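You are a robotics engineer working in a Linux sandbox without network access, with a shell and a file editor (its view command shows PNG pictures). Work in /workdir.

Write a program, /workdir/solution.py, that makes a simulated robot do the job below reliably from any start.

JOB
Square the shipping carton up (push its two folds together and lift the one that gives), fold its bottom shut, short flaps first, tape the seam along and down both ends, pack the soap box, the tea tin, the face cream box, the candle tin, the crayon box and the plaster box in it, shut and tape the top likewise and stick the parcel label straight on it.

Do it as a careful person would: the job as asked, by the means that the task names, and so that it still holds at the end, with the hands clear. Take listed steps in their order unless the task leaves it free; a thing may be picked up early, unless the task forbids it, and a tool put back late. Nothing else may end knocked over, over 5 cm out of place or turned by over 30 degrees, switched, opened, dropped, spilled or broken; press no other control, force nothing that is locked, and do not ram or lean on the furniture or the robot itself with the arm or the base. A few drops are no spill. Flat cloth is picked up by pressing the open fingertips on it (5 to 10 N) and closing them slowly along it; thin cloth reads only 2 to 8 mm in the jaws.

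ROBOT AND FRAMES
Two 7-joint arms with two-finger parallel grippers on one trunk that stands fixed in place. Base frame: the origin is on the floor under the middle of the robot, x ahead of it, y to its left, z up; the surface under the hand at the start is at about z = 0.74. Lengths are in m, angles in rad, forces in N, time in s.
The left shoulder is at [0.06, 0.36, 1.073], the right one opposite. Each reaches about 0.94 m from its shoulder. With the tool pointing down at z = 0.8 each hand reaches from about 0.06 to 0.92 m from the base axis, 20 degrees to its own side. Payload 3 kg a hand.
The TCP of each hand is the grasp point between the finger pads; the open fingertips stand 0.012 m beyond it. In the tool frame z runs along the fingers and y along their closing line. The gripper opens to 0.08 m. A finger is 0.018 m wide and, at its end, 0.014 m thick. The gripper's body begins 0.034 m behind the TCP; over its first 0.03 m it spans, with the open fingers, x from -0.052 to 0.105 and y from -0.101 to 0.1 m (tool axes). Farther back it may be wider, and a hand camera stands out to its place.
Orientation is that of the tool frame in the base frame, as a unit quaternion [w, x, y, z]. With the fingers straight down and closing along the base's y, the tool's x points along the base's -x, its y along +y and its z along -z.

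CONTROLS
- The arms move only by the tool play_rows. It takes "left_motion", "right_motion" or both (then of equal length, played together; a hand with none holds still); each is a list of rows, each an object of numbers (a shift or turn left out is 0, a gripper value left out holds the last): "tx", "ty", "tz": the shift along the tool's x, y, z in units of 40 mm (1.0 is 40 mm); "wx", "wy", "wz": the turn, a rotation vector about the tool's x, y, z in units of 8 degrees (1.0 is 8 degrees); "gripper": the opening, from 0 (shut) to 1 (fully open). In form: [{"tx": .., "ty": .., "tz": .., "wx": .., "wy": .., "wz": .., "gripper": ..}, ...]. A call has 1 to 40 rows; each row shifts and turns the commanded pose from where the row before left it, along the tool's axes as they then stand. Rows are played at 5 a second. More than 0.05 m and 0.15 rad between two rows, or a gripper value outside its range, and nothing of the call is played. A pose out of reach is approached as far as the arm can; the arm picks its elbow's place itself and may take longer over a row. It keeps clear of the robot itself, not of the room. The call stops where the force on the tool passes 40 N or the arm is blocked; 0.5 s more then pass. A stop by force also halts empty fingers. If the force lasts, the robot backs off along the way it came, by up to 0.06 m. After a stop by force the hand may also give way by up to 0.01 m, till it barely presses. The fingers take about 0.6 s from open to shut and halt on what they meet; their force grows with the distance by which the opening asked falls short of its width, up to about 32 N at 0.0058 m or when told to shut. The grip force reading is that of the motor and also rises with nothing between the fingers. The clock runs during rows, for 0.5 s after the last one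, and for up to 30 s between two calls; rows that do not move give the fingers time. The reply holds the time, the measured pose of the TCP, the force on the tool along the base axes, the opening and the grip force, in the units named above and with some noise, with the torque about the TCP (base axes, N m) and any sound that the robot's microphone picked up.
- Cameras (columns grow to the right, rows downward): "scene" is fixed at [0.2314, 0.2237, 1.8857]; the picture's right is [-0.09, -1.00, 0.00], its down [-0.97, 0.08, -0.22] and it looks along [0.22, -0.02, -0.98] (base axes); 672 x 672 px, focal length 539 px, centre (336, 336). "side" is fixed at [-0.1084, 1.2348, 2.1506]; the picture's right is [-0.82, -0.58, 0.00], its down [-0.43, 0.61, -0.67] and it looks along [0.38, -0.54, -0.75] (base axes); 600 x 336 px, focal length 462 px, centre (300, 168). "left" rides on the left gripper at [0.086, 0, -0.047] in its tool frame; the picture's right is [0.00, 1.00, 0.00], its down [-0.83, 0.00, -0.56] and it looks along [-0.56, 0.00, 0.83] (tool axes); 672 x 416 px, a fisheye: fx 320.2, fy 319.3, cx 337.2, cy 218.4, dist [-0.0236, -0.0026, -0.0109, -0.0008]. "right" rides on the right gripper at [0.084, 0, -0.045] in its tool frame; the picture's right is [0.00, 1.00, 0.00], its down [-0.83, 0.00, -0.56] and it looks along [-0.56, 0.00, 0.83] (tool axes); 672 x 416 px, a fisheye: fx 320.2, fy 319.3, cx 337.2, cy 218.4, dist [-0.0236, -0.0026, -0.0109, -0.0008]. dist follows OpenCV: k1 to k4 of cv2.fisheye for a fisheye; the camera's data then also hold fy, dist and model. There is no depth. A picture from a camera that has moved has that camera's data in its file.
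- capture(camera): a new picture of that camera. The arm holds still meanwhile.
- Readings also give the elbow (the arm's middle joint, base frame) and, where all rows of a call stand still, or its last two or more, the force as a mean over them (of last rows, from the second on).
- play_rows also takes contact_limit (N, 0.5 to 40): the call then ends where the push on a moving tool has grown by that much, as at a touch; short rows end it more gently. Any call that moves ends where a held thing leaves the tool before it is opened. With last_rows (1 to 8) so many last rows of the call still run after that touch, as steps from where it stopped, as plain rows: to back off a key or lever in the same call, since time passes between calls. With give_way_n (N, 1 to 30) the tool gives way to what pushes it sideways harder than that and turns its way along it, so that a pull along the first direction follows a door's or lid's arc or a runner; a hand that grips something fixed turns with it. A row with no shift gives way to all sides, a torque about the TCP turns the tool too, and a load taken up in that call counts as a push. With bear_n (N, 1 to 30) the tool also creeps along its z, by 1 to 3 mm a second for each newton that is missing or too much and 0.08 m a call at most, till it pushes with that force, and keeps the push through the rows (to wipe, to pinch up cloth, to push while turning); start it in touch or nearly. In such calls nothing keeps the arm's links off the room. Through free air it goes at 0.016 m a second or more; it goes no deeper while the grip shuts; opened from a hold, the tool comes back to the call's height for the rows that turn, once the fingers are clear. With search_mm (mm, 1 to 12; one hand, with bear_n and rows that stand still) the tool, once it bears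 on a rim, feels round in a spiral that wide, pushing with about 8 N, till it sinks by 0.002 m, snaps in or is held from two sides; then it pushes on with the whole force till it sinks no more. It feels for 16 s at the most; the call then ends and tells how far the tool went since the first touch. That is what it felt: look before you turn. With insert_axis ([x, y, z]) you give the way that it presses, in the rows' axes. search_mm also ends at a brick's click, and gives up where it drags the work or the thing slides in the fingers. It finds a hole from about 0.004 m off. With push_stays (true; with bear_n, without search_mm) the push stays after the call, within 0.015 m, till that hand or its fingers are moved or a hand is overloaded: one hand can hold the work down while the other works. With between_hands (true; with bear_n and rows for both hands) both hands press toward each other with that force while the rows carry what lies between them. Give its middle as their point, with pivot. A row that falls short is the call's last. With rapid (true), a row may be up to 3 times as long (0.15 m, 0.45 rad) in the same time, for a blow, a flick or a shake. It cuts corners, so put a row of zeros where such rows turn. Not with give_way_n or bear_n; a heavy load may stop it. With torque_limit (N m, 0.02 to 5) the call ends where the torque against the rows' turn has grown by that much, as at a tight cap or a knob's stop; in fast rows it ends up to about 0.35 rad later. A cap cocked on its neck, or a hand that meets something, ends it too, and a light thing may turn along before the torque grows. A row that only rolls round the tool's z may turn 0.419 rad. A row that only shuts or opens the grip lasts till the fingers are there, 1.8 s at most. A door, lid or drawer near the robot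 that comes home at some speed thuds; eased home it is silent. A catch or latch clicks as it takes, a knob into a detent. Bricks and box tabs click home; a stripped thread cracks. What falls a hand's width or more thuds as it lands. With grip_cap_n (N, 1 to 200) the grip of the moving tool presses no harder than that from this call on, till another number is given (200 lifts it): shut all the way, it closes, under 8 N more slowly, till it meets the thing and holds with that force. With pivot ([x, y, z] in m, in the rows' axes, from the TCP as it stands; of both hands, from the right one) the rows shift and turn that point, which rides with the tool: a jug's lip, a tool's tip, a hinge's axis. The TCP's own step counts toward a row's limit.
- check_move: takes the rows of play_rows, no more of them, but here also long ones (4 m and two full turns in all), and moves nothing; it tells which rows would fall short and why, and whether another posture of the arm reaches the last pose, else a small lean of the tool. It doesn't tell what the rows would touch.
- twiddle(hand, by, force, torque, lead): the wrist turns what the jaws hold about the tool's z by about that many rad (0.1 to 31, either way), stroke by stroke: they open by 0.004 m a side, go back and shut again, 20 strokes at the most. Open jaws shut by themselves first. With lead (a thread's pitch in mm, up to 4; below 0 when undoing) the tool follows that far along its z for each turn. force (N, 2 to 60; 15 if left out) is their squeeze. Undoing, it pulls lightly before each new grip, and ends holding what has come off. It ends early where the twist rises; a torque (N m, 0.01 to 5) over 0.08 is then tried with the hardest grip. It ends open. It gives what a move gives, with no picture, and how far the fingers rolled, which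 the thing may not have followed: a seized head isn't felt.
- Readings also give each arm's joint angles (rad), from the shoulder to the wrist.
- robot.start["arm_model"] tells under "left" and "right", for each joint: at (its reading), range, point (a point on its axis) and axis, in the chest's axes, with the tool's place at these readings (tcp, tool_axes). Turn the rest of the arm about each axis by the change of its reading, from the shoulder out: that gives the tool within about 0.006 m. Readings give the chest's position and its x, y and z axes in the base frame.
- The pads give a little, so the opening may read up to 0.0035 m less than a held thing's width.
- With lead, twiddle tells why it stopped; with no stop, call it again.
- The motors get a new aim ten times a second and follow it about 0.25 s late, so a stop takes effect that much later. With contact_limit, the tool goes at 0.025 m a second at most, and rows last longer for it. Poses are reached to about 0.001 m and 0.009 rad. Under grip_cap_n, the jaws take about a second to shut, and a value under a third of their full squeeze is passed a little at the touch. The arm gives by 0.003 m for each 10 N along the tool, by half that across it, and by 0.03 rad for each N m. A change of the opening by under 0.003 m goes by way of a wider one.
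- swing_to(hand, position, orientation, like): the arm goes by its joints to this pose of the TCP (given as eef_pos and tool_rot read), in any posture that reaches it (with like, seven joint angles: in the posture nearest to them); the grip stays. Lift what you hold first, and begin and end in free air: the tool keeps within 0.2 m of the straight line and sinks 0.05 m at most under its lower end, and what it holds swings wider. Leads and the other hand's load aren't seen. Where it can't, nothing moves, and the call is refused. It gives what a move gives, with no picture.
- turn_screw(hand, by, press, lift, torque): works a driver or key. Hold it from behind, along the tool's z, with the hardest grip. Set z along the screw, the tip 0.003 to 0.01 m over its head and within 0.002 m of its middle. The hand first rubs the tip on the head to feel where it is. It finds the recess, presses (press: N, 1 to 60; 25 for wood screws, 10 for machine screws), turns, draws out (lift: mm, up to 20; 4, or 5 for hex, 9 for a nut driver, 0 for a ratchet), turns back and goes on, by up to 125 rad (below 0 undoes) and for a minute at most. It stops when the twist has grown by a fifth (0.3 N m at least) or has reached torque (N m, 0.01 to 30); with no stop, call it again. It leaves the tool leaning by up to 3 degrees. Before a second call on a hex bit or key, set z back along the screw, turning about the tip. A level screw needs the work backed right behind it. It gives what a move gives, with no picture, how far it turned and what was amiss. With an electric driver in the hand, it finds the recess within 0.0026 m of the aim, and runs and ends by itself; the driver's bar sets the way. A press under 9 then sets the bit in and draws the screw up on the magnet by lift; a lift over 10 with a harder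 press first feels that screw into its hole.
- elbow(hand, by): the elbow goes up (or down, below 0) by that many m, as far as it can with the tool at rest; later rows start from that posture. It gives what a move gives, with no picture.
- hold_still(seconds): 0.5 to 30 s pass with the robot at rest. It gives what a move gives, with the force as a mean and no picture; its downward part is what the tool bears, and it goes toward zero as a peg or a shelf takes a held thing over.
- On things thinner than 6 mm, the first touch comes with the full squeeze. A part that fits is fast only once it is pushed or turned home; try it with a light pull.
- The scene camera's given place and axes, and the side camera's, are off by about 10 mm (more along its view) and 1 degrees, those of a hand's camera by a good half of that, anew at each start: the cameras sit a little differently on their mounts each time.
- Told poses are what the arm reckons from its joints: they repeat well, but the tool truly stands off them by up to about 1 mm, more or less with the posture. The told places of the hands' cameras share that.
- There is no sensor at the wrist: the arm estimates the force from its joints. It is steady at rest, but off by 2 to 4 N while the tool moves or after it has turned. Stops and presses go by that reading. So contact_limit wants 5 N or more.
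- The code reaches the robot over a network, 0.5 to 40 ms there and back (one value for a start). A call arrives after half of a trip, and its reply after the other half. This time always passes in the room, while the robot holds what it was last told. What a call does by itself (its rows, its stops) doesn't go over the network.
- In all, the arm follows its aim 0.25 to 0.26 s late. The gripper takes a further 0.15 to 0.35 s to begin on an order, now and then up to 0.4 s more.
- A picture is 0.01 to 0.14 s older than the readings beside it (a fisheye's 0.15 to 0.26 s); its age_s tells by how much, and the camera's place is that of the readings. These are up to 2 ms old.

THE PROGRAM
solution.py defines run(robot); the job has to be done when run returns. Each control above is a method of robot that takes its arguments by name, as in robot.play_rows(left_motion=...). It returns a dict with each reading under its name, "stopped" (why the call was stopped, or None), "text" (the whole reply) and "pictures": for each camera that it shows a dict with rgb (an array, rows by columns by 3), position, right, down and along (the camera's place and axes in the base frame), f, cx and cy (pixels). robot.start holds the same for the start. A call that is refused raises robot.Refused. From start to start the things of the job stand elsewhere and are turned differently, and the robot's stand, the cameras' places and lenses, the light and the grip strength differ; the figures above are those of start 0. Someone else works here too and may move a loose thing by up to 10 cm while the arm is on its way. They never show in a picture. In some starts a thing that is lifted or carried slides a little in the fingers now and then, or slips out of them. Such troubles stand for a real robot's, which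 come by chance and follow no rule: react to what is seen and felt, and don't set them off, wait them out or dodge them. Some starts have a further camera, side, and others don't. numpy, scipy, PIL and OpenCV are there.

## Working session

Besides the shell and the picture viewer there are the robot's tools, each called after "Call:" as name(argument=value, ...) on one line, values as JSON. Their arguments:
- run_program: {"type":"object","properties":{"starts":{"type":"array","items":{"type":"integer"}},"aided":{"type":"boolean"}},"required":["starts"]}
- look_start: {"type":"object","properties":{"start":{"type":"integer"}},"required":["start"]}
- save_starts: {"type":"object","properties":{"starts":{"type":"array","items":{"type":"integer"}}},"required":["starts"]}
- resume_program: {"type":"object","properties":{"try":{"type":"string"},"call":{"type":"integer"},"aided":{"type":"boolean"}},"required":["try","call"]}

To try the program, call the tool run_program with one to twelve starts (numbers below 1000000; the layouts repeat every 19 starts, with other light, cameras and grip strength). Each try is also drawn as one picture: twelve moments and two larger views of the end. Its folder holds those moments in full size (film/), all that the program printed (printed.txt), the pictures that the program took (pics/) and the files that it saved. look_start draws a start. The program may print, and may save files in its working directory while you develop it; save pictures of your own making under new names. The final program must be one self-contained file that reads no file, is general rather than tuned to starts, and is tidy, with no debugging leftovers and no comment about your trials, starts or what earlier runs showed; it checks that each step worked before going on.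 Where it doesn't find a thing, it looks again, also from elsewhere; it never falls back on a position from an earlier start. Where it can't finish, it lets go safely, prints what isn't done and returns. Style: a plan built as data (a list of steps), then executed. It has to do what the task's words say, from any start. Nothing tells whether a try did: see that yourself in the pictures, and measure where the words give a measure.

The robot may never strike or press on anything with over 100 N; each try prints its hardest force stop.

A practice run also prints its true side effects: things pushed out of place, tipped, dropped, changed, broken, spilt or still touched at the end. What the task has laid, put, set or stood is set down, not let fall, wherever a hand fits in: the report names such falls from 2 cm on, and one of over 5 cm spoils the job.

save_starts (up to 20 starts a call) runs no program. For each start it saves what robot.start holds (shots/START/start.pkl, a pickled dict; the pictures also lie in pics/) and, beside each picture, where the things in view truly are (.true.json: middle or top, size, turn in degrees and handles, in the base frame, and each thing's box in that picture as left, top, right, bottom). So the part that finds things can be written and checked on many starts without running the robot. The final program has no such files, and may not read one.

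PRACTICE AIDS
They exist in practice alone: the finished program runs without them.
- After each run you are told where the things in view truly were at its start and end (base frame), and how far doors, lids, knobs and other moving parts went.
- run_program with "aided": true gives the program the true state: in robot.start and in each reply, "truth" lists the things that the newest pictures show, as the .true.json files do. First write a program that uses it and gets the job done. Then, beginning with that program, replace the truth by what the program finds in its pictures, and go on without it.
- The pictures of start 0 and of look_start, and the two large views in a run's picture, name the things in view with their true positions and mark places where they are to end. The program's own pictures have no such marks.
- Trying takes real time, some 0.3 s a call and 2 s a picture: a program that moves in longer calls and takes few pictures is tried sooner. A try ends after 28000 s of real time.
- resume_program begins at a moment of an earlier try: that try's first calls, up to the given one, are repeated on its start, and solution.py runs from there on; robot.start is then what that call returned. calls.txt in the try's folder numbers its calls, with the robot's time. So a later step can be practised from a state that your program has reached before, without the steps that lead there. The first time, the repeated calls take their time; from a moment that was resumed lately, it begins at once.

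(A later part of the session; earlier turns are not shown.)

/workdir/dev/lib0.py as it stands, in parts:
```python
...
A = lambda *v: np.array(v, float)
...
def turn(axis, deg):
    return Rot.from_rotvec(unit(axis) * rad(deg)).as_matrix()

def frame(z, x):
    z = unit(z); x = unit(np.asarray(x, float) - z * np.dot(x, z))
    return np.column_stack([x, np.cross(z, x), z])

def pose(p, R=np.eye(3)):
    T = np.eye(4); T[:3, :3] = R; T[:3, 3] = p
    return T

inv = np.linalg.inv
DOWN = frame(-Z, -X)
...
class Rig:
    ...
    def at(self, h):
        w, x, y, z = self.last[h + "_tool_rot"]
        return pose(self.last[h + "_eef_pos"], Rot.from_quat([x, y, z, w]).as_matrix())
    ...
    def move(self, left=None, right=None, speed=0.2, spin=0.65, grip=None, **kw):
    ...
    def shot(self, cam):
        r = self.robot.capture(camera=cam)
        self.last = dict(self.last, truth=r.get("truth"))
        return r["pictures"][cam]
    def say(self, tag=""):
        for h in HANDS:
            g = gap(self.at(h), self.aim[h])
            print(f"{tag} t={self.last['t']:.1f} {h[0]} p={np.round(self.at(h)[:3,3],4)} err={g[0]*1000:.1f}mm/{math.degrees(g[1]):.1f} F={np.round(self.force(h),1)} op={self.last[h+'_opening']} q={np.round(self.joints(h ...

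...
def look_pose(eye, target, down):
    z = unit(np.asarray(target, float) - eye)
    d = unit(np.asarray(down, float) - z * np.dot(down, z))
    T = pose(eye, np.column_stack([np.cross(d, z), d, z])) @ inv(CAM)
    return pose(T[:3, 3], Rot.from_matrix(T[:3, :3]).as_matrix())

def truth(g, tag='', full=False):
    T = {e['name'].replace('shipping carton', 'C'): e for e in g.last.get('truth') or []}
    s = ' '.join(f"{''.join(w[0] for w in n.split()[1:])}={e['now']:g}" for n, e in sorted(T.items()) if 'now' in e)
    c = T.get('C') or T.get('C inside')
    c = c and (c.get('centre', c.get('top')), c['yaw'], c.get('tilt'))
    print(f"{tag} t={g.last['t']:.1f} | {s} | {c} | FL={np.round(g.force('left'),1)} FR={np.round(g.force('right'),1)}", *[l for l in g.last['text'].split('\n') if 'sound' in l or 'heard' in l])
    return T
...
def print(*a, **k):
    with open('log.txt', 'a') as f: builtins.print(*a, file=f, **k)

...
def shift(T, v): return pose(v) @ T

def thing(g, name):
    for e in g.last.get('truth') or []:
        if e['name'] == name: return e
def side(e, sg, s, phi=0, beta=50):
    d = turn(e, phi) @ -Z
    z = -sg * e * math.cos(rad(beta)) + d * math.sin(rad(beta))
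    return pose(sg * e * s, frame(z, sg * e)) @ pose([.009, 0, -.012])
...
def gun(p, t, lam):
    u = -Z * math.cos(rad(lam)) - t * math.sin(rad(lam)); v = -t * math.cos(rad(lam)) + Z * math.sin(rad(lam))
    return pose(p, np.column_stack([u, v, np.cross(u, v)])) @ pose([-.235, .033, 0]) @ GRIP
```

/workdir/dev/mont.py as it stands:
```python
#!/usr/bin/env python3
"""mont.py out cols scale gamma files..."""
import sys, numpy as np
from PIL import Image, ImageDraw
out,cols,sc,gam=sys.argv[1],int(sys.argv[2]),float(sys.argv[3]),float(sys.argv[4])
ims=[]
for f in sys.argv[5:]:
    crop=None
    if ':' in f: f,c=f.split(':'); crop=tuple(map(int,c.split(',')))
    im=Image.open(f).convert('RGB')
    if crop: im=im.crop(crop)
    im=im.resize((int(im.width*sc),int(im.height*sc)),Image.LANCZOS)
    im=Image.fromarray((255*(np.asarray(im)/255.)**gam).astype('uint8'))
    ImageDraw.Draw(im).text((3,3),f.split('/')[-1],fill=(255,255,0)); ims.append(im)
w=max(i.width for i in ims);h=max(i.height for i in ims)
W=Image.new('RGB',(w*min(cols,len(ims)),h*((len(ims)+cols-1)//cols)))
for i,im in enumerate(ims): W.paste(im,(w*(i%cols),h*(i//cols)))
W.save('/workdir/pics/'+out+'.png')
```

```bash
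cd /workdir && dev/last 230
```

```text
01:16:56
/workdir/runs/019_start13
start t=124.0 | bbf=0 bw=90.3 fbf=0.2 lbf=68.5 lw=89.7 rbf=68.9 rw=89.7 | ([0.582, 0.206, 0.876], -180.0, 90) | FL=[-0.6 -0.1 -1.3] FR=[ 0.5 -1.   0.2]
 t=128.0 l p=[0.5817 0.0999 1.0508] err=0.9mm/0.2 F=[-1.8 -0.4  0.5] op=0.0801 q=[ 0.52  0.06 -0.19  2.13  0.78  0.9   1.41]
 t=128.0 r p=[ 0.5259 -0.0179  1.0804] err=1.9mm/0.3 F=[ 0.3  1.7 -1.1] op=0.0 q=[ 0.62 -0.04 -0.12  2.22  1.02  0.81 -0.18]
 t=129.8 l p=[0.582  0.1091 0.9411] err=1.2mm/0.4 F=[-3.9 -1.8  4.4] op=0.0801 q=[ 0.58  0.24 -0.24  2.18  0.99  0.78  1.16]
 t=129.8 r p=[0.5255 0.0102 1.0331] err=1.7mm/0.4 F=[ 1.3  1.1 -0.3] op=0.0 q=[ 0.65  0.07 -0.09  2.21  1.13  0.73 -0.27]
pinned t=129.8 | bbf=0 bw=90.5 fbf=-1.8 lbf=88.9 lw=89.5 rbf=89.2 rw=89.5 | ([0.582, 0.211, 0.876], -180.0, 90) | FL=[-3.9 -1.8  4.4] FR=[ 1.3  1.1 -0.3]
long t=131.1 | bbf=6.9 bw=90.4 fbf=-1.6 lbf=89.1 lw=89.6 rbf=89.3 rw=89.6 | ([0.582, 0.212, 0.876], -180.0, 90) | FL=[-1.4 -1.1  2.9] FR=[-0.2 -0.8  1.8]
long t=132.1 | bbf=13.6 bw=89.7 fbf=-1.5 lbf=88.9 lw=90.3 rbf=89.2 rw=90.3 | ([0.582, 0.215, 0.876], 180.0, 90) | FL=[-2.   0.1  3.2] FR=[-0.9 -1.2  6.6]
long t=133.2 | bbf=37.2 bw=89.3 fbf=-1.5 lbf=89.3 lw=90.7 rbf=89.5 rw=90.7 | ([0.583, 0.217, 0.876], 180.0, 90) | FL=[-3.8  1.2  1.1] FR=[ 0.  -1.5  6.9]
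 t=133.2 l p=[0.5819 0.1102 0.9406] err=0.9mm/0.5 F=[-3.8  1.2  1.1] op=0.0801 q=[ 0.58  0.24 -0.24  2.18  1.    0.78  1.15]
 t=133.2 r p=[0.5266 0.0809 1.0009] err=5.5mm/0.6 F=[ 0.  -1.5  6.9] op=0.0 q=[ 0.77  0.23 -0.09  2.08  1.23  0.64 -0.28]
left off t=134.5 | bbf=38 bw=89.4 fbf=-1.5 lbf=87.1 lw=90.6 rbf=85.3 rw=90.6 | ([0.583, 0.217, 0.876], 180.0, 90) | FL=[-1.2 -0.7 -0.5] FR=[1.1 0.5 5.3]
right flat t=139.6 | bbf=89.8 bw=89.5 fbf=-1.5 lbf=89.7 rbf=89.7 rtf=-0 rw=90.5 | ([0.583, 0.193, 0.885], 180.0, 93) | FL=[-1.1 -1.7 -1.4] FR=[1.  4.5 5.4]
long t=140.9 | bbf=90 bw=89.5 fbf=1.7 lbf=89.7 rbf=89.7 rtf=-0 rw=90.5 | ([0.583, 0.193, 0.884], 180.0, 93) | FL=[-2.  -0.4 -0.4] FR=[0.4 4.2 4.9]
long t=142.2 | bbf=88.7 bw=87.9 fbf=34.7 lbf=89.7 rbf=89.6 rtf=-0 rw=92.1 | ([0.589, 0.183, 0.876], 174.0, 90) | FL=[-0.4  0.2  6.6] FR=[-0.1  3.3  4.3]
long t=143.6 | bbf=88.9 bw=87.9 fbf=81.7 lbf=89.7 lw=92.1 rbf=89.6 rw=92.1 | ([0.59, 0.194, 0.876], 174.0, 90) | FL=[ 2.  -7.8  8.8] FR=[0.3 6.4 3.6]
 t=145.1 l p=[0.5929 0.1583 0.9494] err=5.3mm/0.6 F=[ 1.2 -8.6  8.6] op=0.0 q=[ 0.46  0.24 -0.28  2.18  1.14  0.96 -0.63]
 t=145.1 r p=[0.5252 0.0809 0.9476] err=3.5mm/0.5 F=[0.5 6.7 3.9] op=0.0 q=[ 0.74  0.33 -0.06  2.08  1.34  0.61 -0.42]
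long free t=147.0 | bbf=50.7 bw=88 fbf=43 lbf=88.8 lw=92 rbf=88.7 rw=92 | ([0.59, 0.193, 0.876], 173.0, 90) | FL=[-2.1 -2.3 -0.8] FR=[-0.7  1.9 -1.3]
hold t=152.4 | bbf=82.5 bw=88.1 fbf=81.1 lbf=89.6 rbf=89.5 rw=91.9 | ([0.59, 0.192, 0.876], 173.0, 90) | FL=[-1.1 -2.   9. ] FR=[1.9 0.3 0.8]
hold t=153.2 | bbf=88.1 bw=88.1 fbf=87.9 lbf=89.7 rbf=89.7 rw=91.9 | ([0.59, 0.192, 0.876], 173.0, 90) | FL=[-0.1 -0.5  8. ] FR=[2.7 0.8 0.8]
hold t=153.9 | bbf=90.1 bw=88.1 fbf=90.3 lbf=90 rbf=90 rw=91.9 | ([0.59, 0.192, 0.876], 173.0, 90) | FL=[-1.4  0.5 13.7] FR=[2.8 0.7 0.6]
 t=153.9 l p=[0.5229 0.1198 0.9406] err=5.7mm/0.4 F=[-1.4  0.5 13.7] op=0.0588 q=[ 0.57  0.11 -0.09  2.31  0.01  0.72  0.47]
 t=153.9 r p=[ 0.5501 -0.192   0.753 ] err=1.1mm/0.5 F=[2.8 0.7 0.6] op=0.04 q=[ 0.53  0.56 -0.16  2.28  0.28  0.32  0.13]
0.0218
{'name': 'blue tape gun', 'centre': [0.598, -0.174, 0.769], 'size': [0.307, 0.125, 0.058], 'yaw': 0.0, 'tilt': 0, 'foot_top_z': [0.74, 0.798], 'handles': [[0.505, -0.191, 0.769]]}
{'name': 'blue tape gun', 'centre': [0.598, -0.175, 0.886], 'size': [0.307, 0.125, 0.058], 'yaw': 0.0, 'tilt': 3, 'foot_top_z': [0.849, 0.922], 'handles': [[0.505, -0.192, 0.89]]}
 t=162.1 l p=[0.5229 0.1195 0.9405] err=5.6mm/0.3 F=[-0.2 -1.2 15.1] op=0.059 q=[ 0.57  0.11 -0.09  2.31  0.01  0.72  0.47]
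 t=162.1 r p=[0.7729 0.1349 1.0699] err=3.6mm/0.7 F=[-0.2  2.9 -8.1] op=0.0218 q=[0.42 0.99 0.01 0.98 1.75 1.18 1.13]
{'name': 'blue tape gun', 'centre': [0.79, 0.122, 1.021], 'size': [0.307, 0.125, 0.058], 'yaw': 85.0, 'tilt': 93, 'foot_top_z': [0.866, 1.176], 'handles': [[0.773, 0.117, 1.114]]} [0.771 0.12  1.112]
```

```bash
cd /workdir && tail -6 runs/019_start13/calls.txt; python3 dev/mont.py a 2 1.1 0.8 $(ls runs/019_start13/pics/*.png | tail -4 | grep -v scene) $(ls runs/019_start13/pics/*scene.png | tail -1):130,130,600,500
```

```text
100 156.3 s capture
101 162.1 s play_rows
102 162.1 s capture
103 162.1 s capture
104 162.1 s capture
105 162.2 s capture
```

View /workdir/pics/a.png

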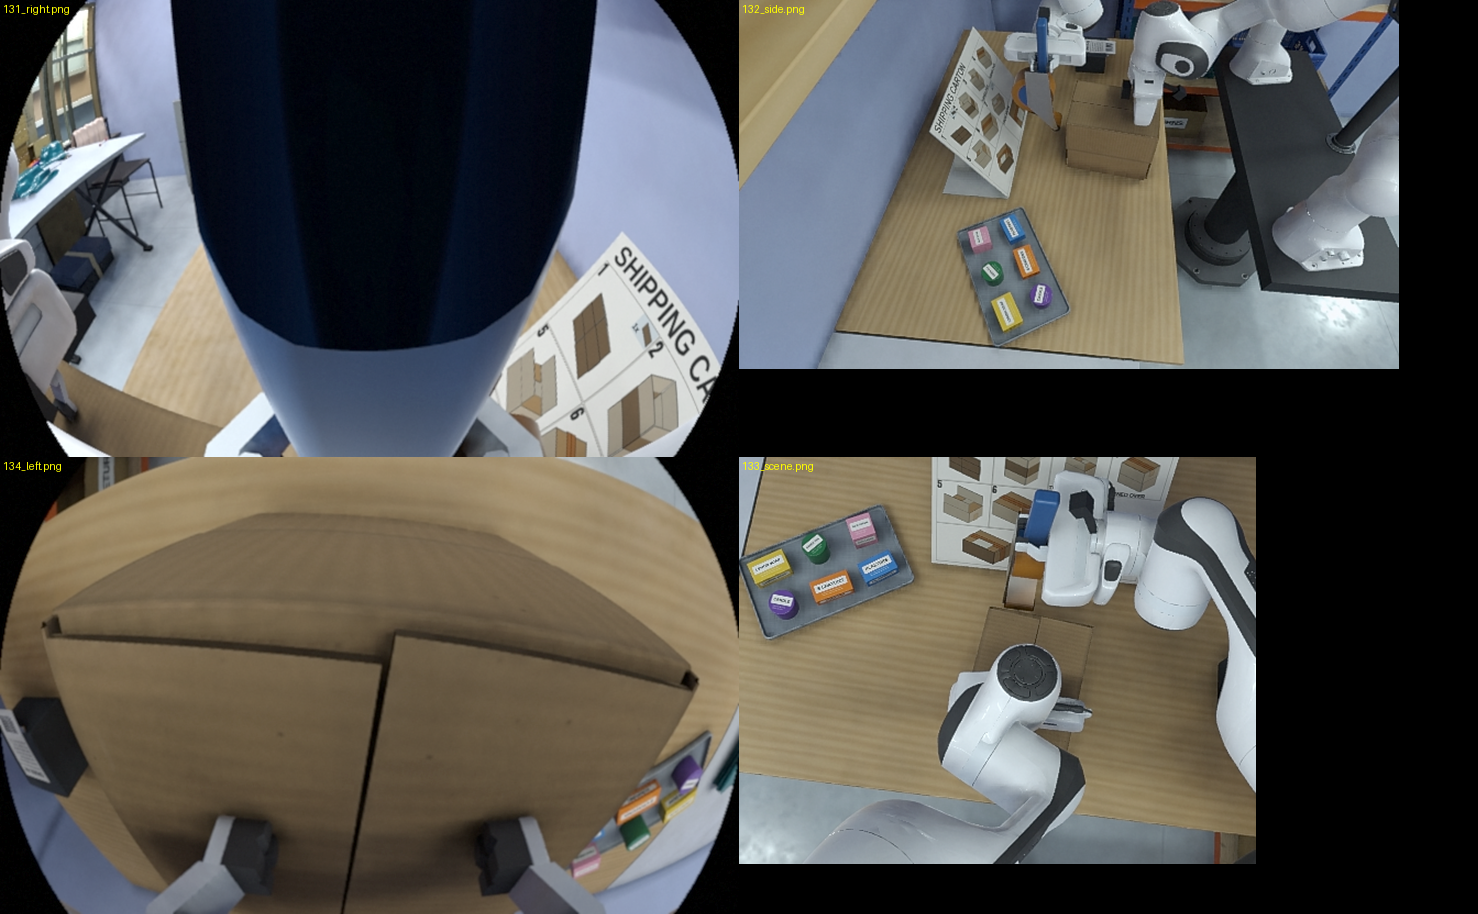

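```bash
cd /workdir
cat > dev/e11.py <<'E'
GRIP = pose([.045, 0, -.016], turn(Y, -3) @ DOWN)
def main(robot):
    g = Rig(robot); truth(g, 'start')
    g.aim['left'] = pose([.522, .12, .935], DOWN)
    g.aim['right'] = pose([.771, .136, 1.067], frame(Y, Z))
    c = A(.582, .106, .929); t = turn(Z, 173) @ X
    def P(s, h, lam=0): return gun(c + t * s + Z * h, t, lam)
    def rep(tag):
        truth(g, tag); e = thing(g, 'blue tape gun')
        print('    roller', np.round(((g.at('right') @ inv(GRIP) @ A(.235, -.033, 0, 1))[:3] - c) @ np.column_stack([t, np.cross(Z, t), Z]), 4), 'M', g.last['right_torque'], e and (e['centre'], e['tilt']), [x for x in g.last['truth'] if 'tape' in x['name'] and 'gun' not in x['name']])
    g.move(right=P(-.146, -.05)); rep('near')
    for s in (-.138, -.134, -.130):
        g.move(right=P(s, -.05), speed=.03); rep(f'wall {s}')
    g.shot('side')
    for h in (-.035, -.02, 0):
        g.move(right=P(-.130, h), speed=.05); rep(f'up {h}')
    g.move(right=[P(-.127, .006, -5), P(-.122, .009, -12)], speed=.05); rep('corner')
    g.move(right=P(-.10, .008, -25), speed=.06); rep('top')
    for s in (-.08, -.05, -.02):
        g.move(right=P(s, .008, -25), speed=.06); rep(f'top {s}')
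    g.say(); g.shot('side'); g.shot('scene')
    g.move(left=shift(g.aim['left'], Z * .06), speed=.06); rep('left up')
    g.move(left=look_pose(c + A(.02, .2, .15), c + A(.06, 0, 0), Z)); rep('look'); g.shot('left')
E
cat dev/lib0.py dev/e11.py > solution.py
```

```text
(no output)
```

Call:
resume_program(try="019_start13", call=101, aided=true)

```text
start 13: the program ran to its end; ended at 179 s after 18 calls; force stops 0; side effects: tape gun is still touched; picture: runs/020_start13/film.png
truly, at the start (base frame, m): shipping carton middle [0.583, 0.21, 0.742], turned -90.0 degrees; soap box middle [0.805, 0.63, 0.758], turned -57.0 degrees; shipping carton inside top [0.538, 0.21, 0.828], turned -90.0 degrees; tea tin middle [0.855, 0.544, 0.765], turned -40.0 degrees; face cream box middle [0.905, 0.457, 0.765], turned -64.0 degrees; candle tin middle [0.731, 0.587, 0.761], turned -95.0 degrees; crayon box middle [0.781, 0.5, 0.754], turned -62.0 degrees; plaster box middle [0.831, 0.414, 0.757], turned -56.0 degrees; parcel label middle [0.632, -0.33, 0.815], turned -90.0 degrees; shipping carton back top flap middle [0.677, 0.04, 0.752], turned to 0.0 degrees (shut 90.0, open 0.0); shipping carton back wall middle [0.583, 0.04, 0.752], turned to 178.0 degrees (shut 90.0, open 0.0); shipping carton left bottom flap middle [0.493, 0.245, 0.749], turned to 0.0 degrees (shut 90.0, open 0.0); blue tape gun middle [0.598, -0.175, 0.769], turned 0.0 degrees; shipping carton left wall middle [0.583, 0.245, 0.749], turned to 2.0 degrees (shut 90.0, open 0.0); shipping carton back bottom flap middle [0.489, 0.04, 0.752], turned to 0.0 degrees (shut 90.0, open 0.0); shipping carton front bottom flap middle [0.489, 0.21, 0.742], turned to 0.0 degrees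 (shut 90.0, open 0.0)
truly, at the end (base frame, m): shipping carton middle [0.59, 0.193, 0.876], turned 173.0 degrees; soap box middle [0.805, 0.63, 0.758], turned -57.0 degrees; shipping carton inside top [0.579, 0.107, 0.921], turned 173.0 degrees; tea tin middle [0.855, 0.544, 0.765], turned -40.0 degrees; face cream box middle [0.905, 0.457, 0.765], turned -64.0 degrees; candle tin middle [0.731, 0.587, 0.761], turned -95.0 degrees; crayon box middle [0.781, 0.5, 0.754], turned -62.0 degrees; plaster box middle [0.831, 0.414, 0.757], turned -56.0 degrees; parcel label middle [0.632, -0.33, 0.815], turned -90.0 degrees; blue tape gun middle [0.708, 0.09, 1.045], turned 174.0 degrees; shipping carton front bottom flap middle [0.584, 0.15, 0.927], turned to 90.3 degrees (shut 90.0, open 0.0); shipping carton left bottom flap middle [0.66, 0.095, 0.923], turned to 90.0 degrees (shut 90.0, open 0.0); shipping carton right bottom flap middle [0.504, 0.117, 0.923], turned to 90.0 degrees (shut 90.0, open 0.0); shipping carton back bottom flap middle [0.579, 0.063, 0.927], turned to 90.2 degrees (shut 90.0, open 0.0); shipping carton right wall middle [0.461, 0.121, 0.876], turned to 91.9 degrees (shut 90.0, open 0.0); shipping carton back wall middle [0.574, 0.02, 0.876], turned to 88.1 degrees (shut 90.0, open 0.0)
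truly, parts that move: shipping carton back top flap turns from 90 (shut) to 0 (open) degrees: 0 at the start, 0 to 0 on the way, 0 at the end; shipping carton back wall turns from 90 (shut) to 0 (open) degrees: 178 at the start, 87.9 to 178 on the way, 88.1 at the end; shipping carton left bottom flap turns from 90 (shut) to 0 (open) degrees: 0 at the start, 0 to 90 on the way, 90 at the end; shipping carton left wall turns from 90 (shut) to 0 (open) degrees: 2 at the start, 2 to 92.1 on the way, 91.9 at the end; shipping carton back bottom flap turns from 90 (shut) to 0 (open) degrees: 0 at the start, 0 to 90.3 on the way, 90.2 at the end; shipping carton front bottom flap turns from 90 (shut) to 0 (open) degrees: 0 at the start, -1.8 to 90.3 on the way, 90.3 at the end; shipping carton right bottom flap turns from 90 (shut) to 0 (open) degrees: 68.9 at the start, 68.9 to 90 on the way, 90 at the end; shipping carton right wall turns from 90 (shut) to 0 (open) degrees: 89.7 at the start, 89.5 to 92.1 on the way, 91.9 at the end
```

```bash
cd /workdir && dev/last 230; d=$(ls -d runs/* | tail -1); python3 dev/mont.py a 2 1.1 0.8 $(ls $d/pics/*.png | tail -4 | grep -v scene) $(ls $d/pics/*scene.png | tail -1):130,130,600,500
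```

```text
01:23:12
/workdir/runs/020_start13
start t=162.1 | bbf=90.3 bw=88.1 fbf=90.3 lbf=90 rbf=90 rw=91.9 | ([0.59, 0.192, 0.876], 173.0, 90) | FL=[-0.2 -1.2 15.1] FR=[-0.2  2.9 -8.1]
near t=163.1 | bbf=90.3 bw=88.1 fbf=90.3 lbf=90 rbf=90 rw=91.9 | ([0.59, 0.192, 0.876], 173.0, 90) | FL=[ 0.3 -0.1 13.6] FR=[-0.3  3.2 -8. ]
    roller [-0.1482  0.0001 -0.0496] M [-0.21, 0.05, 0.1] ([0.778, 0.081, 1.021], 90) []
wall -0.138 t=164.1 | bbf=90.3 bw=88.1 fbf=90.3 lbf=90 rbf=90 rw=91.9 | ([0.59, 0.192, 0.876], 173.0, 90) | FL=[-0.5 -0.8 13.6] FR=[ 1.2  2.7 -8.7]
    roller [-0.1398 -0.0004 -0.0491] M [-0.06, 0.17, 0.29] ([0.77, 0.082, 1.022], 90) []
wall -0.134 t=164.8 | bbf=90.3 bw=88.1 fbf=90.3 lbf=90 rbf=90 rw=91.9 | ([0.59, 0.192, 0.876], 173.0, 90) | FL=[-0.4 -0.9 13. ] FR=[ 1.3  2.6 -8.4]
    roller [-0.1362 -0.0007 -0.0496] M [-0.11, -0.15, 0.21] ([0.767, 0.083, 1.021], 90) []
wall -0.13 t=165.6 | bbf=90.3 bw=88.1 fbf=90.3 lbf=90 rbf=90 rw=91.9 | ([0.59, 0.192, 0.876], 173.0, 90) | FL=[-1.5 -1.3 13.3] FR=[ 4.4  2.8 -9.3]
    roller [-0.1355  0.     -0.0486] M [0.01, -0.52, 0.28] ([0.764, 0.083, 1.023], 90) []
up -0.035 t=166.6 | bbf=90.3 bw=88.1 fbf=90.3 lbf=90 rbf=90 rw=91.9 | ([0.59, 0.192, 0.876], 173.0, 90) | FL=[-0.7 -0.7 13.8] FR=[ 3.1  3.7 -9.1]
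    roller [-0.1357  0.0004 -0.034 ] M [-0.02, -0.57, -0.07] ([0.764, 0.082, 1.037], 90) []
up -0.02 t=167.5 | bbf=90.3 bw=88.1 fbf=90.3 lbf=90 rbf=90 rw=91.9 | ([0.59, 0.192, 0.876], 173.0, 90) | FL=[-1.  -1.4 13. ] FR=[  2.8   4.6 -10.5]
    roller [-0.1353  0.001  -0.0188] M [0.11, -0.44, 0.21] ([0.764, 0.082, 1.052], 90) []
up 0 t=168.4 | bbf=90.3 bw=88.1 fbf=90.3 lbf=90 rbf=90 rw=91.9 | ([0.59, 0.192, 0.876], 173.0, 90) | FL=[-1.4 -1.2 13.6] FR=[ 0.6  4.1 -8.1]
    roller [-0.1326  0.0004  0.0019] M [0.01, -0.32, -0.04] ([0.763, 0.083, 1.073], 90) []
corner t=169.8 | bbf=90.3 bw=88.1 fbf=90.3 lbf=90 rbf=90 rw=91.9 | ([0.59, 0.192, 0.876], 173.0, 90) | FL=[-0.8 -0.5 14.3] FR=[ 0.6  3.9 -6.2] heard: rip
    roller [-0.1228  0.0016  0.0109] M [-0.31, -0.19, -0.06] ([0.783, 0.079, 1.068], 89) []
top t=170.9 | bbf=90.3 bw=88.1 fbf=90.3 lbf=90 rbf=90 rw=91.9 | ([0.59, 0.193, 0.876], 173.0, 90) | FL=[-0.7 -0.5 12.5] FR=[-0.1  2.5 -3.8]
    roller [-0.0994 -0.0005  0.0111] M [-0.25, 0.38, 0.14] ([0.787, 0.08, 1.046], 90) []
top -0.08 t=172.6 | bbf=90.3 bw=88.1 fbf=90.3 lbf=90 rbf=90 rw=91.9 | ([0.59, 0.193, 0.876], 173.0, 90) | FL=[ 1.  -2.5 13.3] FR=[-0.1  3.5 -5.5] heard: rip
    roller [-0.0801 -0.0002  0.011 ] M [-0.03, 0.55, 0.34] ([0.768, 0.083, 1.045], 90) []
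top -0.05 t=173.7 | bbf=90.3 bw=88.1 fbf=90.3 lbf=90 rbf=90 rw=91.9 | ([0.59, 0.193, 0.876], 173.0, 90) | FL=[-0.4 -1.8 13.6] FR=[ 0.2  3.9 -6.2] heard: rip
    roller [-0.0504 -0.0007  0.0107] M [0.46, 0.37, 0.01] ([0.738, 0.086, 1.046], 90) []
top -0.02 t=174.8 | bbf=90.3 bw=88.1 fbf=90.3 lbf=90 rbf=90 rw=91.9 | ([0.59, 0.193, 0.876], 173.0, 90) | FL=[-1.2 -1.2 13.2] FR=[ 1.   2.7 -4.6] heard: rip
    roller [-0.0199 -0.0012  0.0107] M [0.24, 0.31, 0.26] ([0.707, 0.09, 1.045], 90) []
 t=174.8 l p=[0.5227 0.1198 0.9404] err=5.4mm/0.2 F=[-1.2 -1.2 13.2] op=0.059 q=[ 0.57  0.11 -0.09  2.31  0.01  0.72  0.47]
 t=174.8 r p=[0.7151 0.1053 1.0967] err=2.5mm/0.9 F=[ 1.   2.7 -4.6] op=0.0218 q=[0.41 0.62 0.05 1.49 1.82 1.06 1.42]
left up t=176.4 | bbf=90.3 bw=88.1 fbf=90.3 lbf=90 rbf=90 rw=91.9 | ([0.59, 0.193, 0.876], 173.0, 90) | FL=[ 0.6 -0.3  0.4] FR=[ 0.4  2.6 -4.2]
    roller [-0.0202 -0.0005  0.0106] M [0.05, 0.3, 0.08] ([0.708, 0.09, 1.045], 90) []
look t=179.2 | bbf=90.2 fbf=90.3 lbf=90 lw=91.9 rbf=90 rw=91.9 | ([0.59, 0.193, 0.876], 173.0, 90) | FL=[ 2.5 -1.1 -2.2] FR=[ 1.3  2.8 -4.3]
    roller [-0.02   -0.0002  0.0107] M [0.11, 0.37, 0.23] ([0.708, 0.09, 1.045], 90) []
```

View /workdir/pics/a.png

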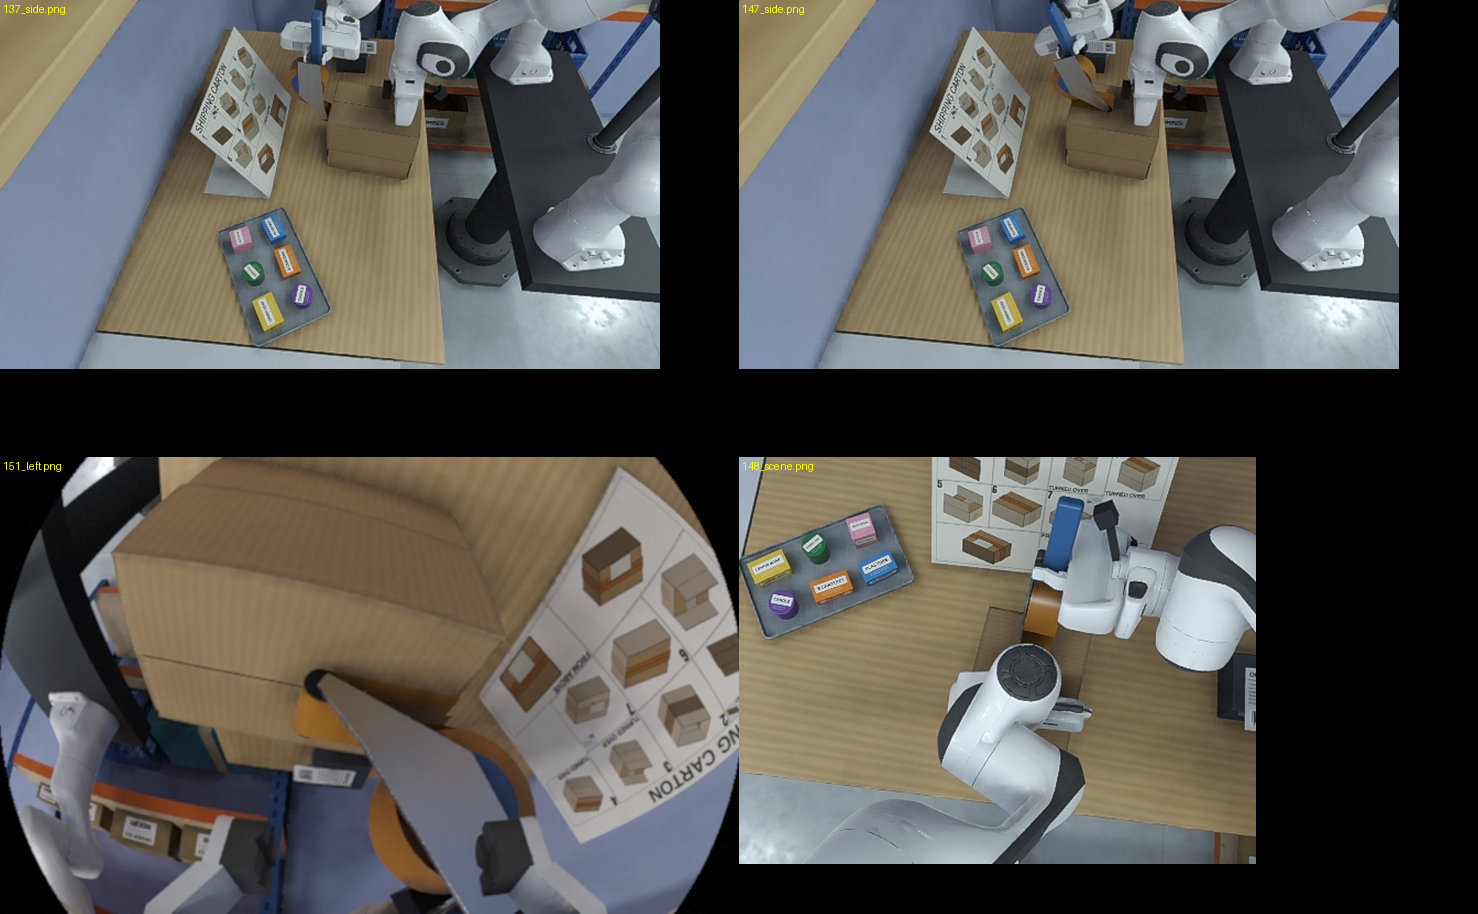

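```bash
cd /workdir && tail -3 runs/020_start13/calls.txt
cat > dev/e12.py <<'E'
GRIP = pose([.045, 0, -.016], turn(Y, -3) @ DOWN)
def main(robot):
    g = Rig(robot); truth(g, 'start')
    c = A(.582, .106, .929); t = turn(Z, 173) @ X; r = np.cross(Z, t)
    def P(s, h, lam=0): return gun(c + t * s + Z * h, t, lam)
    def B(s, h, lam): return P(s, h, lam) @ inv(GRIP) @ pose([.235 - .2255, -.033 + .006, 0]) @ GRIP
    g.aim['right'] = P(-.02, .008, -25)
    def rep(tag):
        truth(g, tag); e = thing(g, 'blue tape gun')
        print('    roller', np.round(((g.at('right') @ inv(GRIP) @ A(.235, -.033, 0, 1))[:3] - c) @ np.column_stack([t, r, Z]), 4), 'M', g.last['right_torque'], e and (e['centre'], e['tilt']))
    H = shift(side(r, -1, .065, 0, 45), c) @ pose([-.018, 0, 0])
    g.move(left=[shift(H, Z * .04), shift(H, Z * -.004)], grip={'left': .08}); rep('hold'); g.say()
    g.move(right=P(.118, .008, 50), speed=.08); rep('end')
    g.move(right=[P(.126, .007, 55), P(.131, .0, 58)], speed=.05); rep('corner')
    for h in (-.025, -.055):
        g.move(right=P(.132, h, 58), speed=.05); rep(f'down {h}')
    g.say(); g.shot('side')
    for lam in (45, 38, 31, 24):
        g.move(right=B(.120, -.032, lam), speed=.05, spin=.3); rep(f'cut {lam}')
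    g.move(right=B(.120, -.04, 24), speed=.05); rep('push')
    g.move(right=B(.16, -.04, 30), speed=.05); rep('away'); g.shot('side')
    g.move(left=shift(H, Z * .08))
    g.move(left=look_pose(c + A(-.2, .2, .08), c + A(-.13, 0, -.03), Z)); rep('look'); g.shot('left')
    g.move(left=[shift(H, Z * .12 + Y * .1), look_pose(c + A(.22, .16, .09), c + A(.12, 0, -.03), Z)]); rep('look'); g.shot('left')
E
cat dev/lib0.py dev/e12.py > solution.py
```

```text
117 176.4 s play_rows
118 179.2 s play_rows
119 179.2 s capture
```

Call:
resume_program(try="020_start13", call=118, aided=true)

```text
start 13: the program ran to its end; ended at 185 s after 3 calls; force stops 1, the hardest at 46 N; side effects: parcel front bottom is still touched; tape gun is still touched; picture: runs/021_start13/film.png
truly, at the start (base frame, m): shipping carton middle [0.583, 0.21, 0.742], turned -90.0 degrees; soap box middle [0.805, 0.63, 0.758], turned -57.0 degrees; shipping carton inside top [0.538, 0.21, 0.828], turned -90.0 degrees; tea tin middle [0.855, 0.544, 0.765], turned -40.0 degrees; face cream box middle [0.905, 0.457, 0.765], turned -64.0 degrees; candle tin middle [0.731, 0.587, 0.761], turned -95.0 degrees; crayon box middle [0.781, 0.5, 0.754], turned -62.0 degrees; plaster box middle [0.831, 0.414, 0.757], turned -56.0 degrees; parcel label middle [0.632, -0.33, 0.815], turned -90.0 degrees; shipping carton back top flap middle [0.677, 0.04, 0.752], turned to 0.0 degrees (shut 90.0, open 0.0); shipping carton back wall middle [0.583, 0.04, 0.752], turned to 178.0 degrees (shut 90.0, open 0.0); shipping carton left bottom flap middle [0.493, 0.245, 0.749], turned to 0.0 degrees (shut 90.0, open 0.0); blue tape gun middle [0.598, -0.175, 0.769], turned 0.0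 degrees; shipping carton left wall middle [0.583, 0.245, 0.749], turned to 2.0 degrees (shut 90.0, open 0.0); shipping carton back bottom flap middle [0.489, 0.04, 0.752], turned to 0.0 degrees (shut 90.0, open 0.0); shipping carton front bottom flap middle [0.489, 0.21, 0.742], turned to 0.0 degrees (shut 90.0, open 0.0)
truly, at the end (base frame, m): shipping carton middle [0.6, 0.193, 0.876], turned 173.0 degrees; soap box middle [0.805, 0.63, 0.758], turned -57.0 degrees; shipping carton inside top [0.589, 0.107, 0.921], turned 173.0 degrees; tea tin middle [0.855, 0.544, 0.765], turned -40.0 degrees; face cream box middle [0.905, 0.457, 0.765], turned -64.0 degrees; candle tin middle [0.731, 0.587, 0.761], turned -95.0 degrees; crayon box middle [0.781, 0.5, 0.754], turned -62.0 degrees; plaster box middle [0.831, 0.414, 0.757], turned -56.0 degrees; parcel label middle [0.632, -0.33, 0.815], turned -90.0 degrees; shipping carton front bottom flap middle [0.595, 0.15, 0.927], turned to 90.3 degrees (shut 90.0, open 0.0); blue tape gun middle [0.499, 0.112, 1.062], turned -86.0 degrees; shipping carton right bottom flap middle [0.514, 0.118, 0.923], turned to 90.0 degrees (shut 90.0, open 0.0); shipping carton back bottom flap middle [0.59, 0.063, 0.927], turned to 90.3 degrees (shut 90.0, open 0.0); shipping carton left bottom flap middle [0.67, 0.096, 0.923], turned to 90.0 degrees (shut 90.0, open 0.0); shipping carton right wall middle [0.471, 0.122, 0.876], turned to 91.9 degrees (shut 90.0, open 0.0); shipping carton left wall middle [0.713, 0.092, 0.876], turned to 91.9 degrees (shut 90.0, open 0.0)
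truly, parts that move: shipping carton back top flap turns from 90 (shut) to 0 (open) degrees: 0 at the start, 0 to 0 on the way, 0 at the end; shipping carton back wall turns from 90 (shut) to 0 (open) degrees: 178 at the start, 88.1 to 178 on the way, 88.1 at the end; shipping carton left bottom flap turns from 90 (shut) to 0 (open) degrees: 0 at the start, 0 to 90 on the way, 90 at the end; shipping carton left wall turns from 90 (shut) to 0 (open) degrees: 2 at the start, 2 to 91.9 on the way, 91.9 at the end; shipping carton back bottom flap turns from 90 (shut) to 0 (open) degrees: 0 at the start, 0 to 90.3 on the way, 90.3 at the end; shipping carton front bottom flap turns from 90 (shut) to 0 (open) degrees: 0 at the start, 0 to 90.3 on the way, 90.3 at the end; shipping carton right bottom flap turns from 90 (shut) to 0 (open) degrees: 90 at the start, 90 to 90 on the way, 90 at the end; shipping carton right wall turns from 90 (shut) to 0 (open) degrees: 91.9 at the start, 91.9 to 91.9 on the way, 91.9 at the end
```

```bash
cd /workdir && dev/last 230; d=$(ls -d runs/* | tail -1); python3 dev/mont.py a 2 1.1 0.8 $(ls $d/pics/*.png | tail -4)
```

```text
01:25:51
/workdir/runs/021_start13
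start t=179.2 | bbf=90.2 fbf=90.3 lbf=90 lw=91.9 rbf=90 rw=91.9 | ([0.59, 0.193, 0.876], 173.0, 90) | FL=[ 2.5 -1.1 -2.2] FR=[ 1.3  2.8 -4.3]
hold t=181.1 | bbf=90.2 fbf=90.3 lbf=90 lw=91.9 rbf=90 rw=91.9 | ([0.59, 0.192, 0.876], 173.0, 90) | FL=[-2.8 -3.7  9.5] FR=[ 1.1  2.6 -5.3]
    roller [-0.0201 -0.0004  0.0109] M [0.19, 0.29, 0.21] ([0.708, 0.09, 1.046], 90)
 t=181.1 l p=[0.5903 0.1722 0.943 ] err=3.2mm/0.5 F=[-2.8 -3.7  9.5] op=0.0798 q=[ 0.3   0.26 -0.16  2.14  1.04  1.03 -2.24]
 t=181.1 r p=[0.7154 0.1048 1.0967] err=2.9mm/0.9 F=[ 1.1  2.6 -5.3] op=0.0218 q=[0.41 0.62 0.05 1.49 1.82 1.06 1.42]
STOP stopped in row 17 (right hand): the force on the tool passed its limit at 46 N (the readings are from after the stop); the commanded pose is now the measured one
 t=184.9 l p=[0.5911 0.1733 0.9434] err=3.7mm/0.5 F=[-2.  -1.5  5.9] op=0.0798 q=[ 0.3   0.26 -0.16  2.14  1.03  1.03 -2.24]
 t=184.9 r p=[0.4835 0.136  1.1114] err=0.0mm/0.0 F=[-3.4  3.5  1.3] op=0.0294 q=[0.54 0.1  0.19 2.19 2.18 0.9  0.28]
 t=184.9 | bbf=90.3 fbf=90.3 lbf=90 lw=91.9 rbf=90 rw=91.9 | ([0.6, 0.193, 0.876], 173.0, 90) | FL=[-2.  -1.5  5.9] FR=[-3.4  3.5  1.3] heard: rip, snap
```

View /workdir/pics/a.png

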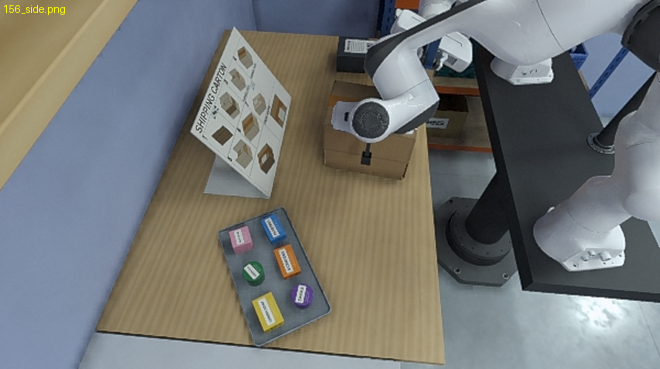

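```bash
cd /workdir && sed -i "s/g.move(right=P(.118, .008, 50), speed=.08)/g.move(right=[P(-.02 + .138 * k, .008, -25 + 75 * k) for k in np.linspace(0, 1, 19)[1:]], speed=.15)/" dev/e12.py && cat dev/lib0.py dev/e12.py > solution.py
```

```text
(no output)
```

Call:
resume_program(try="020_start13", call=118, aided=true)

```text
start 13: the program ran to its end; ended at 203 s after 18 calls; force stops 0; side effects: tape gun is still touched; picture: runs/022_start13/film.png
truly, at the start (base frame, m): shipping carton middle [0.583, 0.21, 0.742], turned -90.0 degrees; soap box middle [0.805, 0.63, 0.758], turned -57.0 degrees; shipping carton inside top [0.538, 0.21, 0.828], turned -90.0 degrees; tea tin middle [0.855, 0.544, 0.765], turned -40.0 degrees; face cream box middle [0.905, 0.457, 0.765], turned -64.0 degrees; candle tin middle [0.731, 0.587, 0.761], turned -95.0 degrees; crayon box middle [0.781, 0.5, 0.754], turned -62.0 degrees; plaster box middle [0.831, 0.414, 0.757], turned -56.0 degrees; parcel label middle [0.632, -0.33, 0.815], turned -90.0 degrees; shipping carton back top flap middle [0.677, 0.04, 0.752], turned to 0.0 degrees (shut 90.0, open 0.0); shipping carton back wall middle [0.583, 0.04, 0.752], turned to 178.0 degrees (shut 90.0, open 0.0); shipping carton left bottom flap middle [0.493, 0.245, 0.749], turned to 0.0 degrees (shut 90.0, open 0.0); blue tape gun middle [0.598, -0.175, 0.769], turned 0.0 degrees; shipping carton left wall middle [0.583, 0.245, 0.749], turned to 2.0 degrees (shut 90.0, open 0.0); shipping carton back bottom flap middle [0.489, 0.04, 0.752], turned to 0.0 degrees (shut 90.0, open 0.0); shipping carton front bottom flap middle [0.489, 0.21, 0.742], turned to 0.0 degrees (shut 90.0, open 0.0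)
truly, at the end (base frame, m): shipping carton middle [0.591, 0.193, 0.876], turned 173.0 degrees; soap box middle [0.805, 0.63, 0.758], turned -57.0 degrees; shipping carton inside top [0.58, 0.107, 0.921], turned 173.0 degrees; tea tin middle [0.855, 0.544, 0.765], turned -40.0 degrees; face cream box middle [0.905, 0.457, 0.765], turned -64.0 degrees; candle tin middle [0.731, 0.587, 0.761], turned -95.0 degrees; crayon box middle [0.781, 0.5, 0.754], turned -62.0 degrees; plaster box middle [0.831, 0.414, 0.757], turned -56.0 degrees; parcel label middle [0.632, -0.33, 0.815], turned -90.0 degrees; blue tape gun middle [0.378, 0.132, 1.015], turned -9.0 degrees; shipping carton left bottom flap middle [0.661, 0.095, 0.923], turned to 90.0 degrees (shut 90.0, open 0.0); shipping carton left wall middle [0.704, 0.091, 0.876], turned to 91.9 degrees (shut 90.0, open 0.0); shipping carton front bottom flap middle [0.585, 0.15, 0.927], turned to 90.3 degrees (shut 90.0, open 0.0); shipping carton right bottom flap middle [0.505, 0.117, 0.923], turned to 90.0 degrees (shut 90.0, open 0.0); shipping carton right wall middle [0.462, 0.121, 0.876], turned to 91.9 degrees (shut 90.0, open 0.0); shipping carton back bottom flap middle [0.581, 0.063, 0.927], turned to 90.1 degrees (shut 90.0, open 0.0)
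truly, parts that move: shipping carton back top flap turns from 90 (shut) to 0 (open) degrees: 0 at the start, 0 to 0 on the way, 0 at the end; shipping carton back wall turns from 90 (shut) to 0 (open) degrees: 178 at the start, 88.1 to 178 on the way, 88.1 at the end; shipping carton left bottom flap turns from 90 (shut) to 0 (open) degrees: 0 at the start, 0 to 90 on the way, 90 at the end; shipping carton left wall turns from 90 (shut) to 0 (open) degrees: 2 at the start, 2 to 91.9 on the way, 91.9 at the end; shipping carton back bottom flap turns from 90 (shut) to 0 (open) degrees: 0 at the start, 0 to 90.2 on the way, 90.1 at the end; shipping carton front bottom flap turns from 90 (shut) to 0 (open) degrees: 0 at the start, 0 to 90.3 on the way, 90.3 at the end; shipping carton right bottom flap turns from 90 (shut) to 0 (open) degrees: 90 at the start, 90 to 90 on the way, 90 at the end; shipping carton right wall turns from 90 (shut) to 0 (open) degrees: 91.9 at the start, 91.9 to 91.9 on the way, 91.9 at the end
```

```bash
cd /workdir && dev/last 230; d=$(ls -d runs/* | tail -1); python3 dev/mont.py a 2 1.1 0.8 $(ls $d/pics/*.png | tail -4)
```

```text
01:28:56
/workdir/runs/022_start13
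start t=179.2 | bbf=90.2 fbf=90.3 lbf=90 lw=91.9 rbf=90 rw=91.9 | ([0.59, 0.193, 0.876], 173.0, 90) | FL=[ 2.5 -1.1 -2.2] FR=[ 1.3  2.8 -4.3]
hold t=181.1 | bbf=90.2 fbf=90.3 lbf=90 lw=91.9 rbf=90 rw=91.9 | ([0.59, 0.192, 0.876], 173.0, 90) | FL=[-2.8 -3.7  9.5] FR=[ 1.1  2.6 -5.3]
    roller [-0.0201 -0.0004  0.0109] M [0.19, 0.29, 0.21] ([0.708, 0.09, 1.046], 90)
 t=181.1 l p=[0.5903 0.1722 0.943 ] err=3.2mm/0.5 F=[-2.8 -3.7  9.5] op=0.0798 q=[ 0.3   0.26 -0.16  2.14  1.04  1.03 -2.24]
 t=181.1 r p=[0.7154 0.1048 1.0967] err=2.9mm/0.9 F=[ 1.1  2.6 -5.3] op=0.0218 q=[0.41 0.62 0.05 1.49 1.82 1.06 1.42]
end t=185.2 | bbf=90.2 fbf=90.3 lbf=90 lw=91.9 rbf=90 rw=91.9 | ([0.59, 0.193, 0.876], 173.0, 90) | FL=[-1.5 -2.2  7.3] FR=[-0.1  4.7 -1.2] heard: rip, rip, rip
    roller [ 0.1147 -0.0002  0.0112] M [-0.28, -0.5, 0.05] ([0.391, 0.129, 1.069], 90)
corner t=186.8 | bbf=90.2 fbf=90.3 lbf=90 lw=91.9 rbf=90 rw=91.9 | ([0.59, 0.193, 0.876], 173.0, 90) | FL=[-0.5 -3.1  6.2] FR=[-6.2  5.2 -0.6]
    roller [ 0.1333 -0.0006  0.    ] M [-0.27, 0.32, 0.19] ([0.358, 0.135, 1.048], 90)
down -0.025 t=187.9 | bbf=90.2 fbf=90.3 lbf=90 lw=91.9 rbf=90 rw=91.9 | ([0.59, 0.193, 0.876], 173.0, 90) | FL=[-0.6 -3.   5.9] FR=[-2.1  6.2 -6.6] heard: rip
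    roller [ 0.1341  0.0004 -0.0292] M [-0.03, 0.38, 0.3] ([0.358, 0.134, 1.02], 90)
down -0.055 t=189.0 | bbf=90.2 fbf=90.3 lbf=90 lw=91.9 rbf=90 rw=91.9 | ([0.59, 0.193, 0.876], 173.0, 90) | FL=[ 1.  -2.   6.2] FR=[-2.1  6.1 -4.6]
    roller [ 0.1335 -0.0002 -0.0585] M [-0.28, 0.41, 0.4] ([0.359, 0.134, 0.99], 90)
 t=189.0 l p=[0.5909 0.1726 0.943 ] err=3.2mm/0.5 F=[ 1.  -2.   6.2] op=0.0798 q=[ 0.3   0.26 -0.16  2.14  1.04  1.03 -2.24]
 t=189.0 r p=[0.3124 0.1567 1.0027] err=2.4mm/1.5 F=[-2.1  6.1 -4.6] op=0.0221 q=[ 0.66  0.09  0.35  2.52  2.69  1.03 -0.79]
cut 45 t=190.6 | bbf=90.2 fbf=90.3 lbf=90 lw=91.9 rbf=90 rw=91.9 | ([0.59, 0.193, 0.876], 173.0, 90) | FL=[ 0.4 -2.9  6.6] FR=[-1.8  4.6 -7.3]
    roller [ 0.1327 -0.0011 -0.0593] M [-0.06, 0.22, -0.05] ([0.388, 0.13, 1.006], 90)
cut 38 t=191.7 | bbf=90.2 fbf=90.3 lbf=90 lw=91.9 rbf=90 rw=91.9 | ([0.59, 0.193, 0.876], 173.0, 90) | FL=[-0.7 -2.   7.5] FR=[-1.7  4.8 -7.6] heard: snap
    roller [ 0.1353 -0.0009 -0.0561] M [-0.09, 0.19, -0.05] ([0.401, 0.129, 1.015], 89)
cut 31 t=192.8 | bbf=90.2 fbf=90.2 lbf=90 lw=91.9 rbf=90 rw=91.9 | ([0.59, 0.193, 0.876], 173.0, 90) | FL=[ 0.3 -2.1  6.6] FR=[-2.7  5.  -6. ]
    roller [ 0.1393 -0.0005 -0.0535] M [-0.14, 0.23, 0.04] ([0.415, 0.126, 1.023], 89)
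cut 24 t=194.2 | bbf=90.2 fbf=90.2 lbf=90 lw=91.9 rbf=90 rw=91.9 | ([0.59, 0.193, 0.876], 173.0, 90) | FL=[ 1.7 -1.   5.5] FR=[-7.   4.2 -3.7]
    roller [ 0.1434 -0.0024 -0.0496] M [-0.12, 0.32, -0.01] ([0.429, 0.126, 1.029], 90)
push t=194.9 | bbf=90.2 fbf=90.3 lbf=90 lw=91.9 rbf=90 rw=91.9 | ([0.591, 0.193, 0.876], 173.0, 90) | FL=[ 4.1 -2.   6.3] FR=[-12.2   5.4   5.8]
    roller [ 0.1463 -0.0049 -0.0536] M [-0.02, 0.53, 0.2] ([0.427, 0.128, 1.025], 90)
away t=197.4 | bbf=90.1 fbf=90.3 lbf=90 lw=91.9 rbf=90 rw=91.9 | ([0.591, 0.193, 0.876], 173.0, 90) | FL=[ 2.3 -2.7  7.2] FR=[ 1.   4.3 -6.5]
    roller [ 0.1776 -0.0006 -0.0617] M [0.0, 0.08, 0.25] ([0.378, 0.132, 1.015], 89)
look t=200.2 | bbf=90.1 bw=88.1 fbf=90.3 rbf=90 rtf=-0 rw=91.9 | ([0.591, 0.193, 0.876], 173.0, 90) | FL=[-0.3 -0.8  0.6] FR=[ 0.8  4.7 -7.1]
    roller [ 0.1777 -0.0007 -0.0613] M [0.0, 0.18, 0.12] ([0.378, 0.132, 1.015], 89)
look t=202.7 | bbf=90.1 fbf=90.3 ftf=1.6 lbf=90 rbf=90 rw=91.9 | ([0.591, 0.193, 0.876], 173.0, 90) | FL=[ 1.1 -2.6 -2.2] FR=[ 0.5  3.8 -7.4]
    roller [ 0.1773 -0.0009 -0.0611] M [0.0, -0.09, 0.17] ([0.378, 0.132, 1.015], 89)
```

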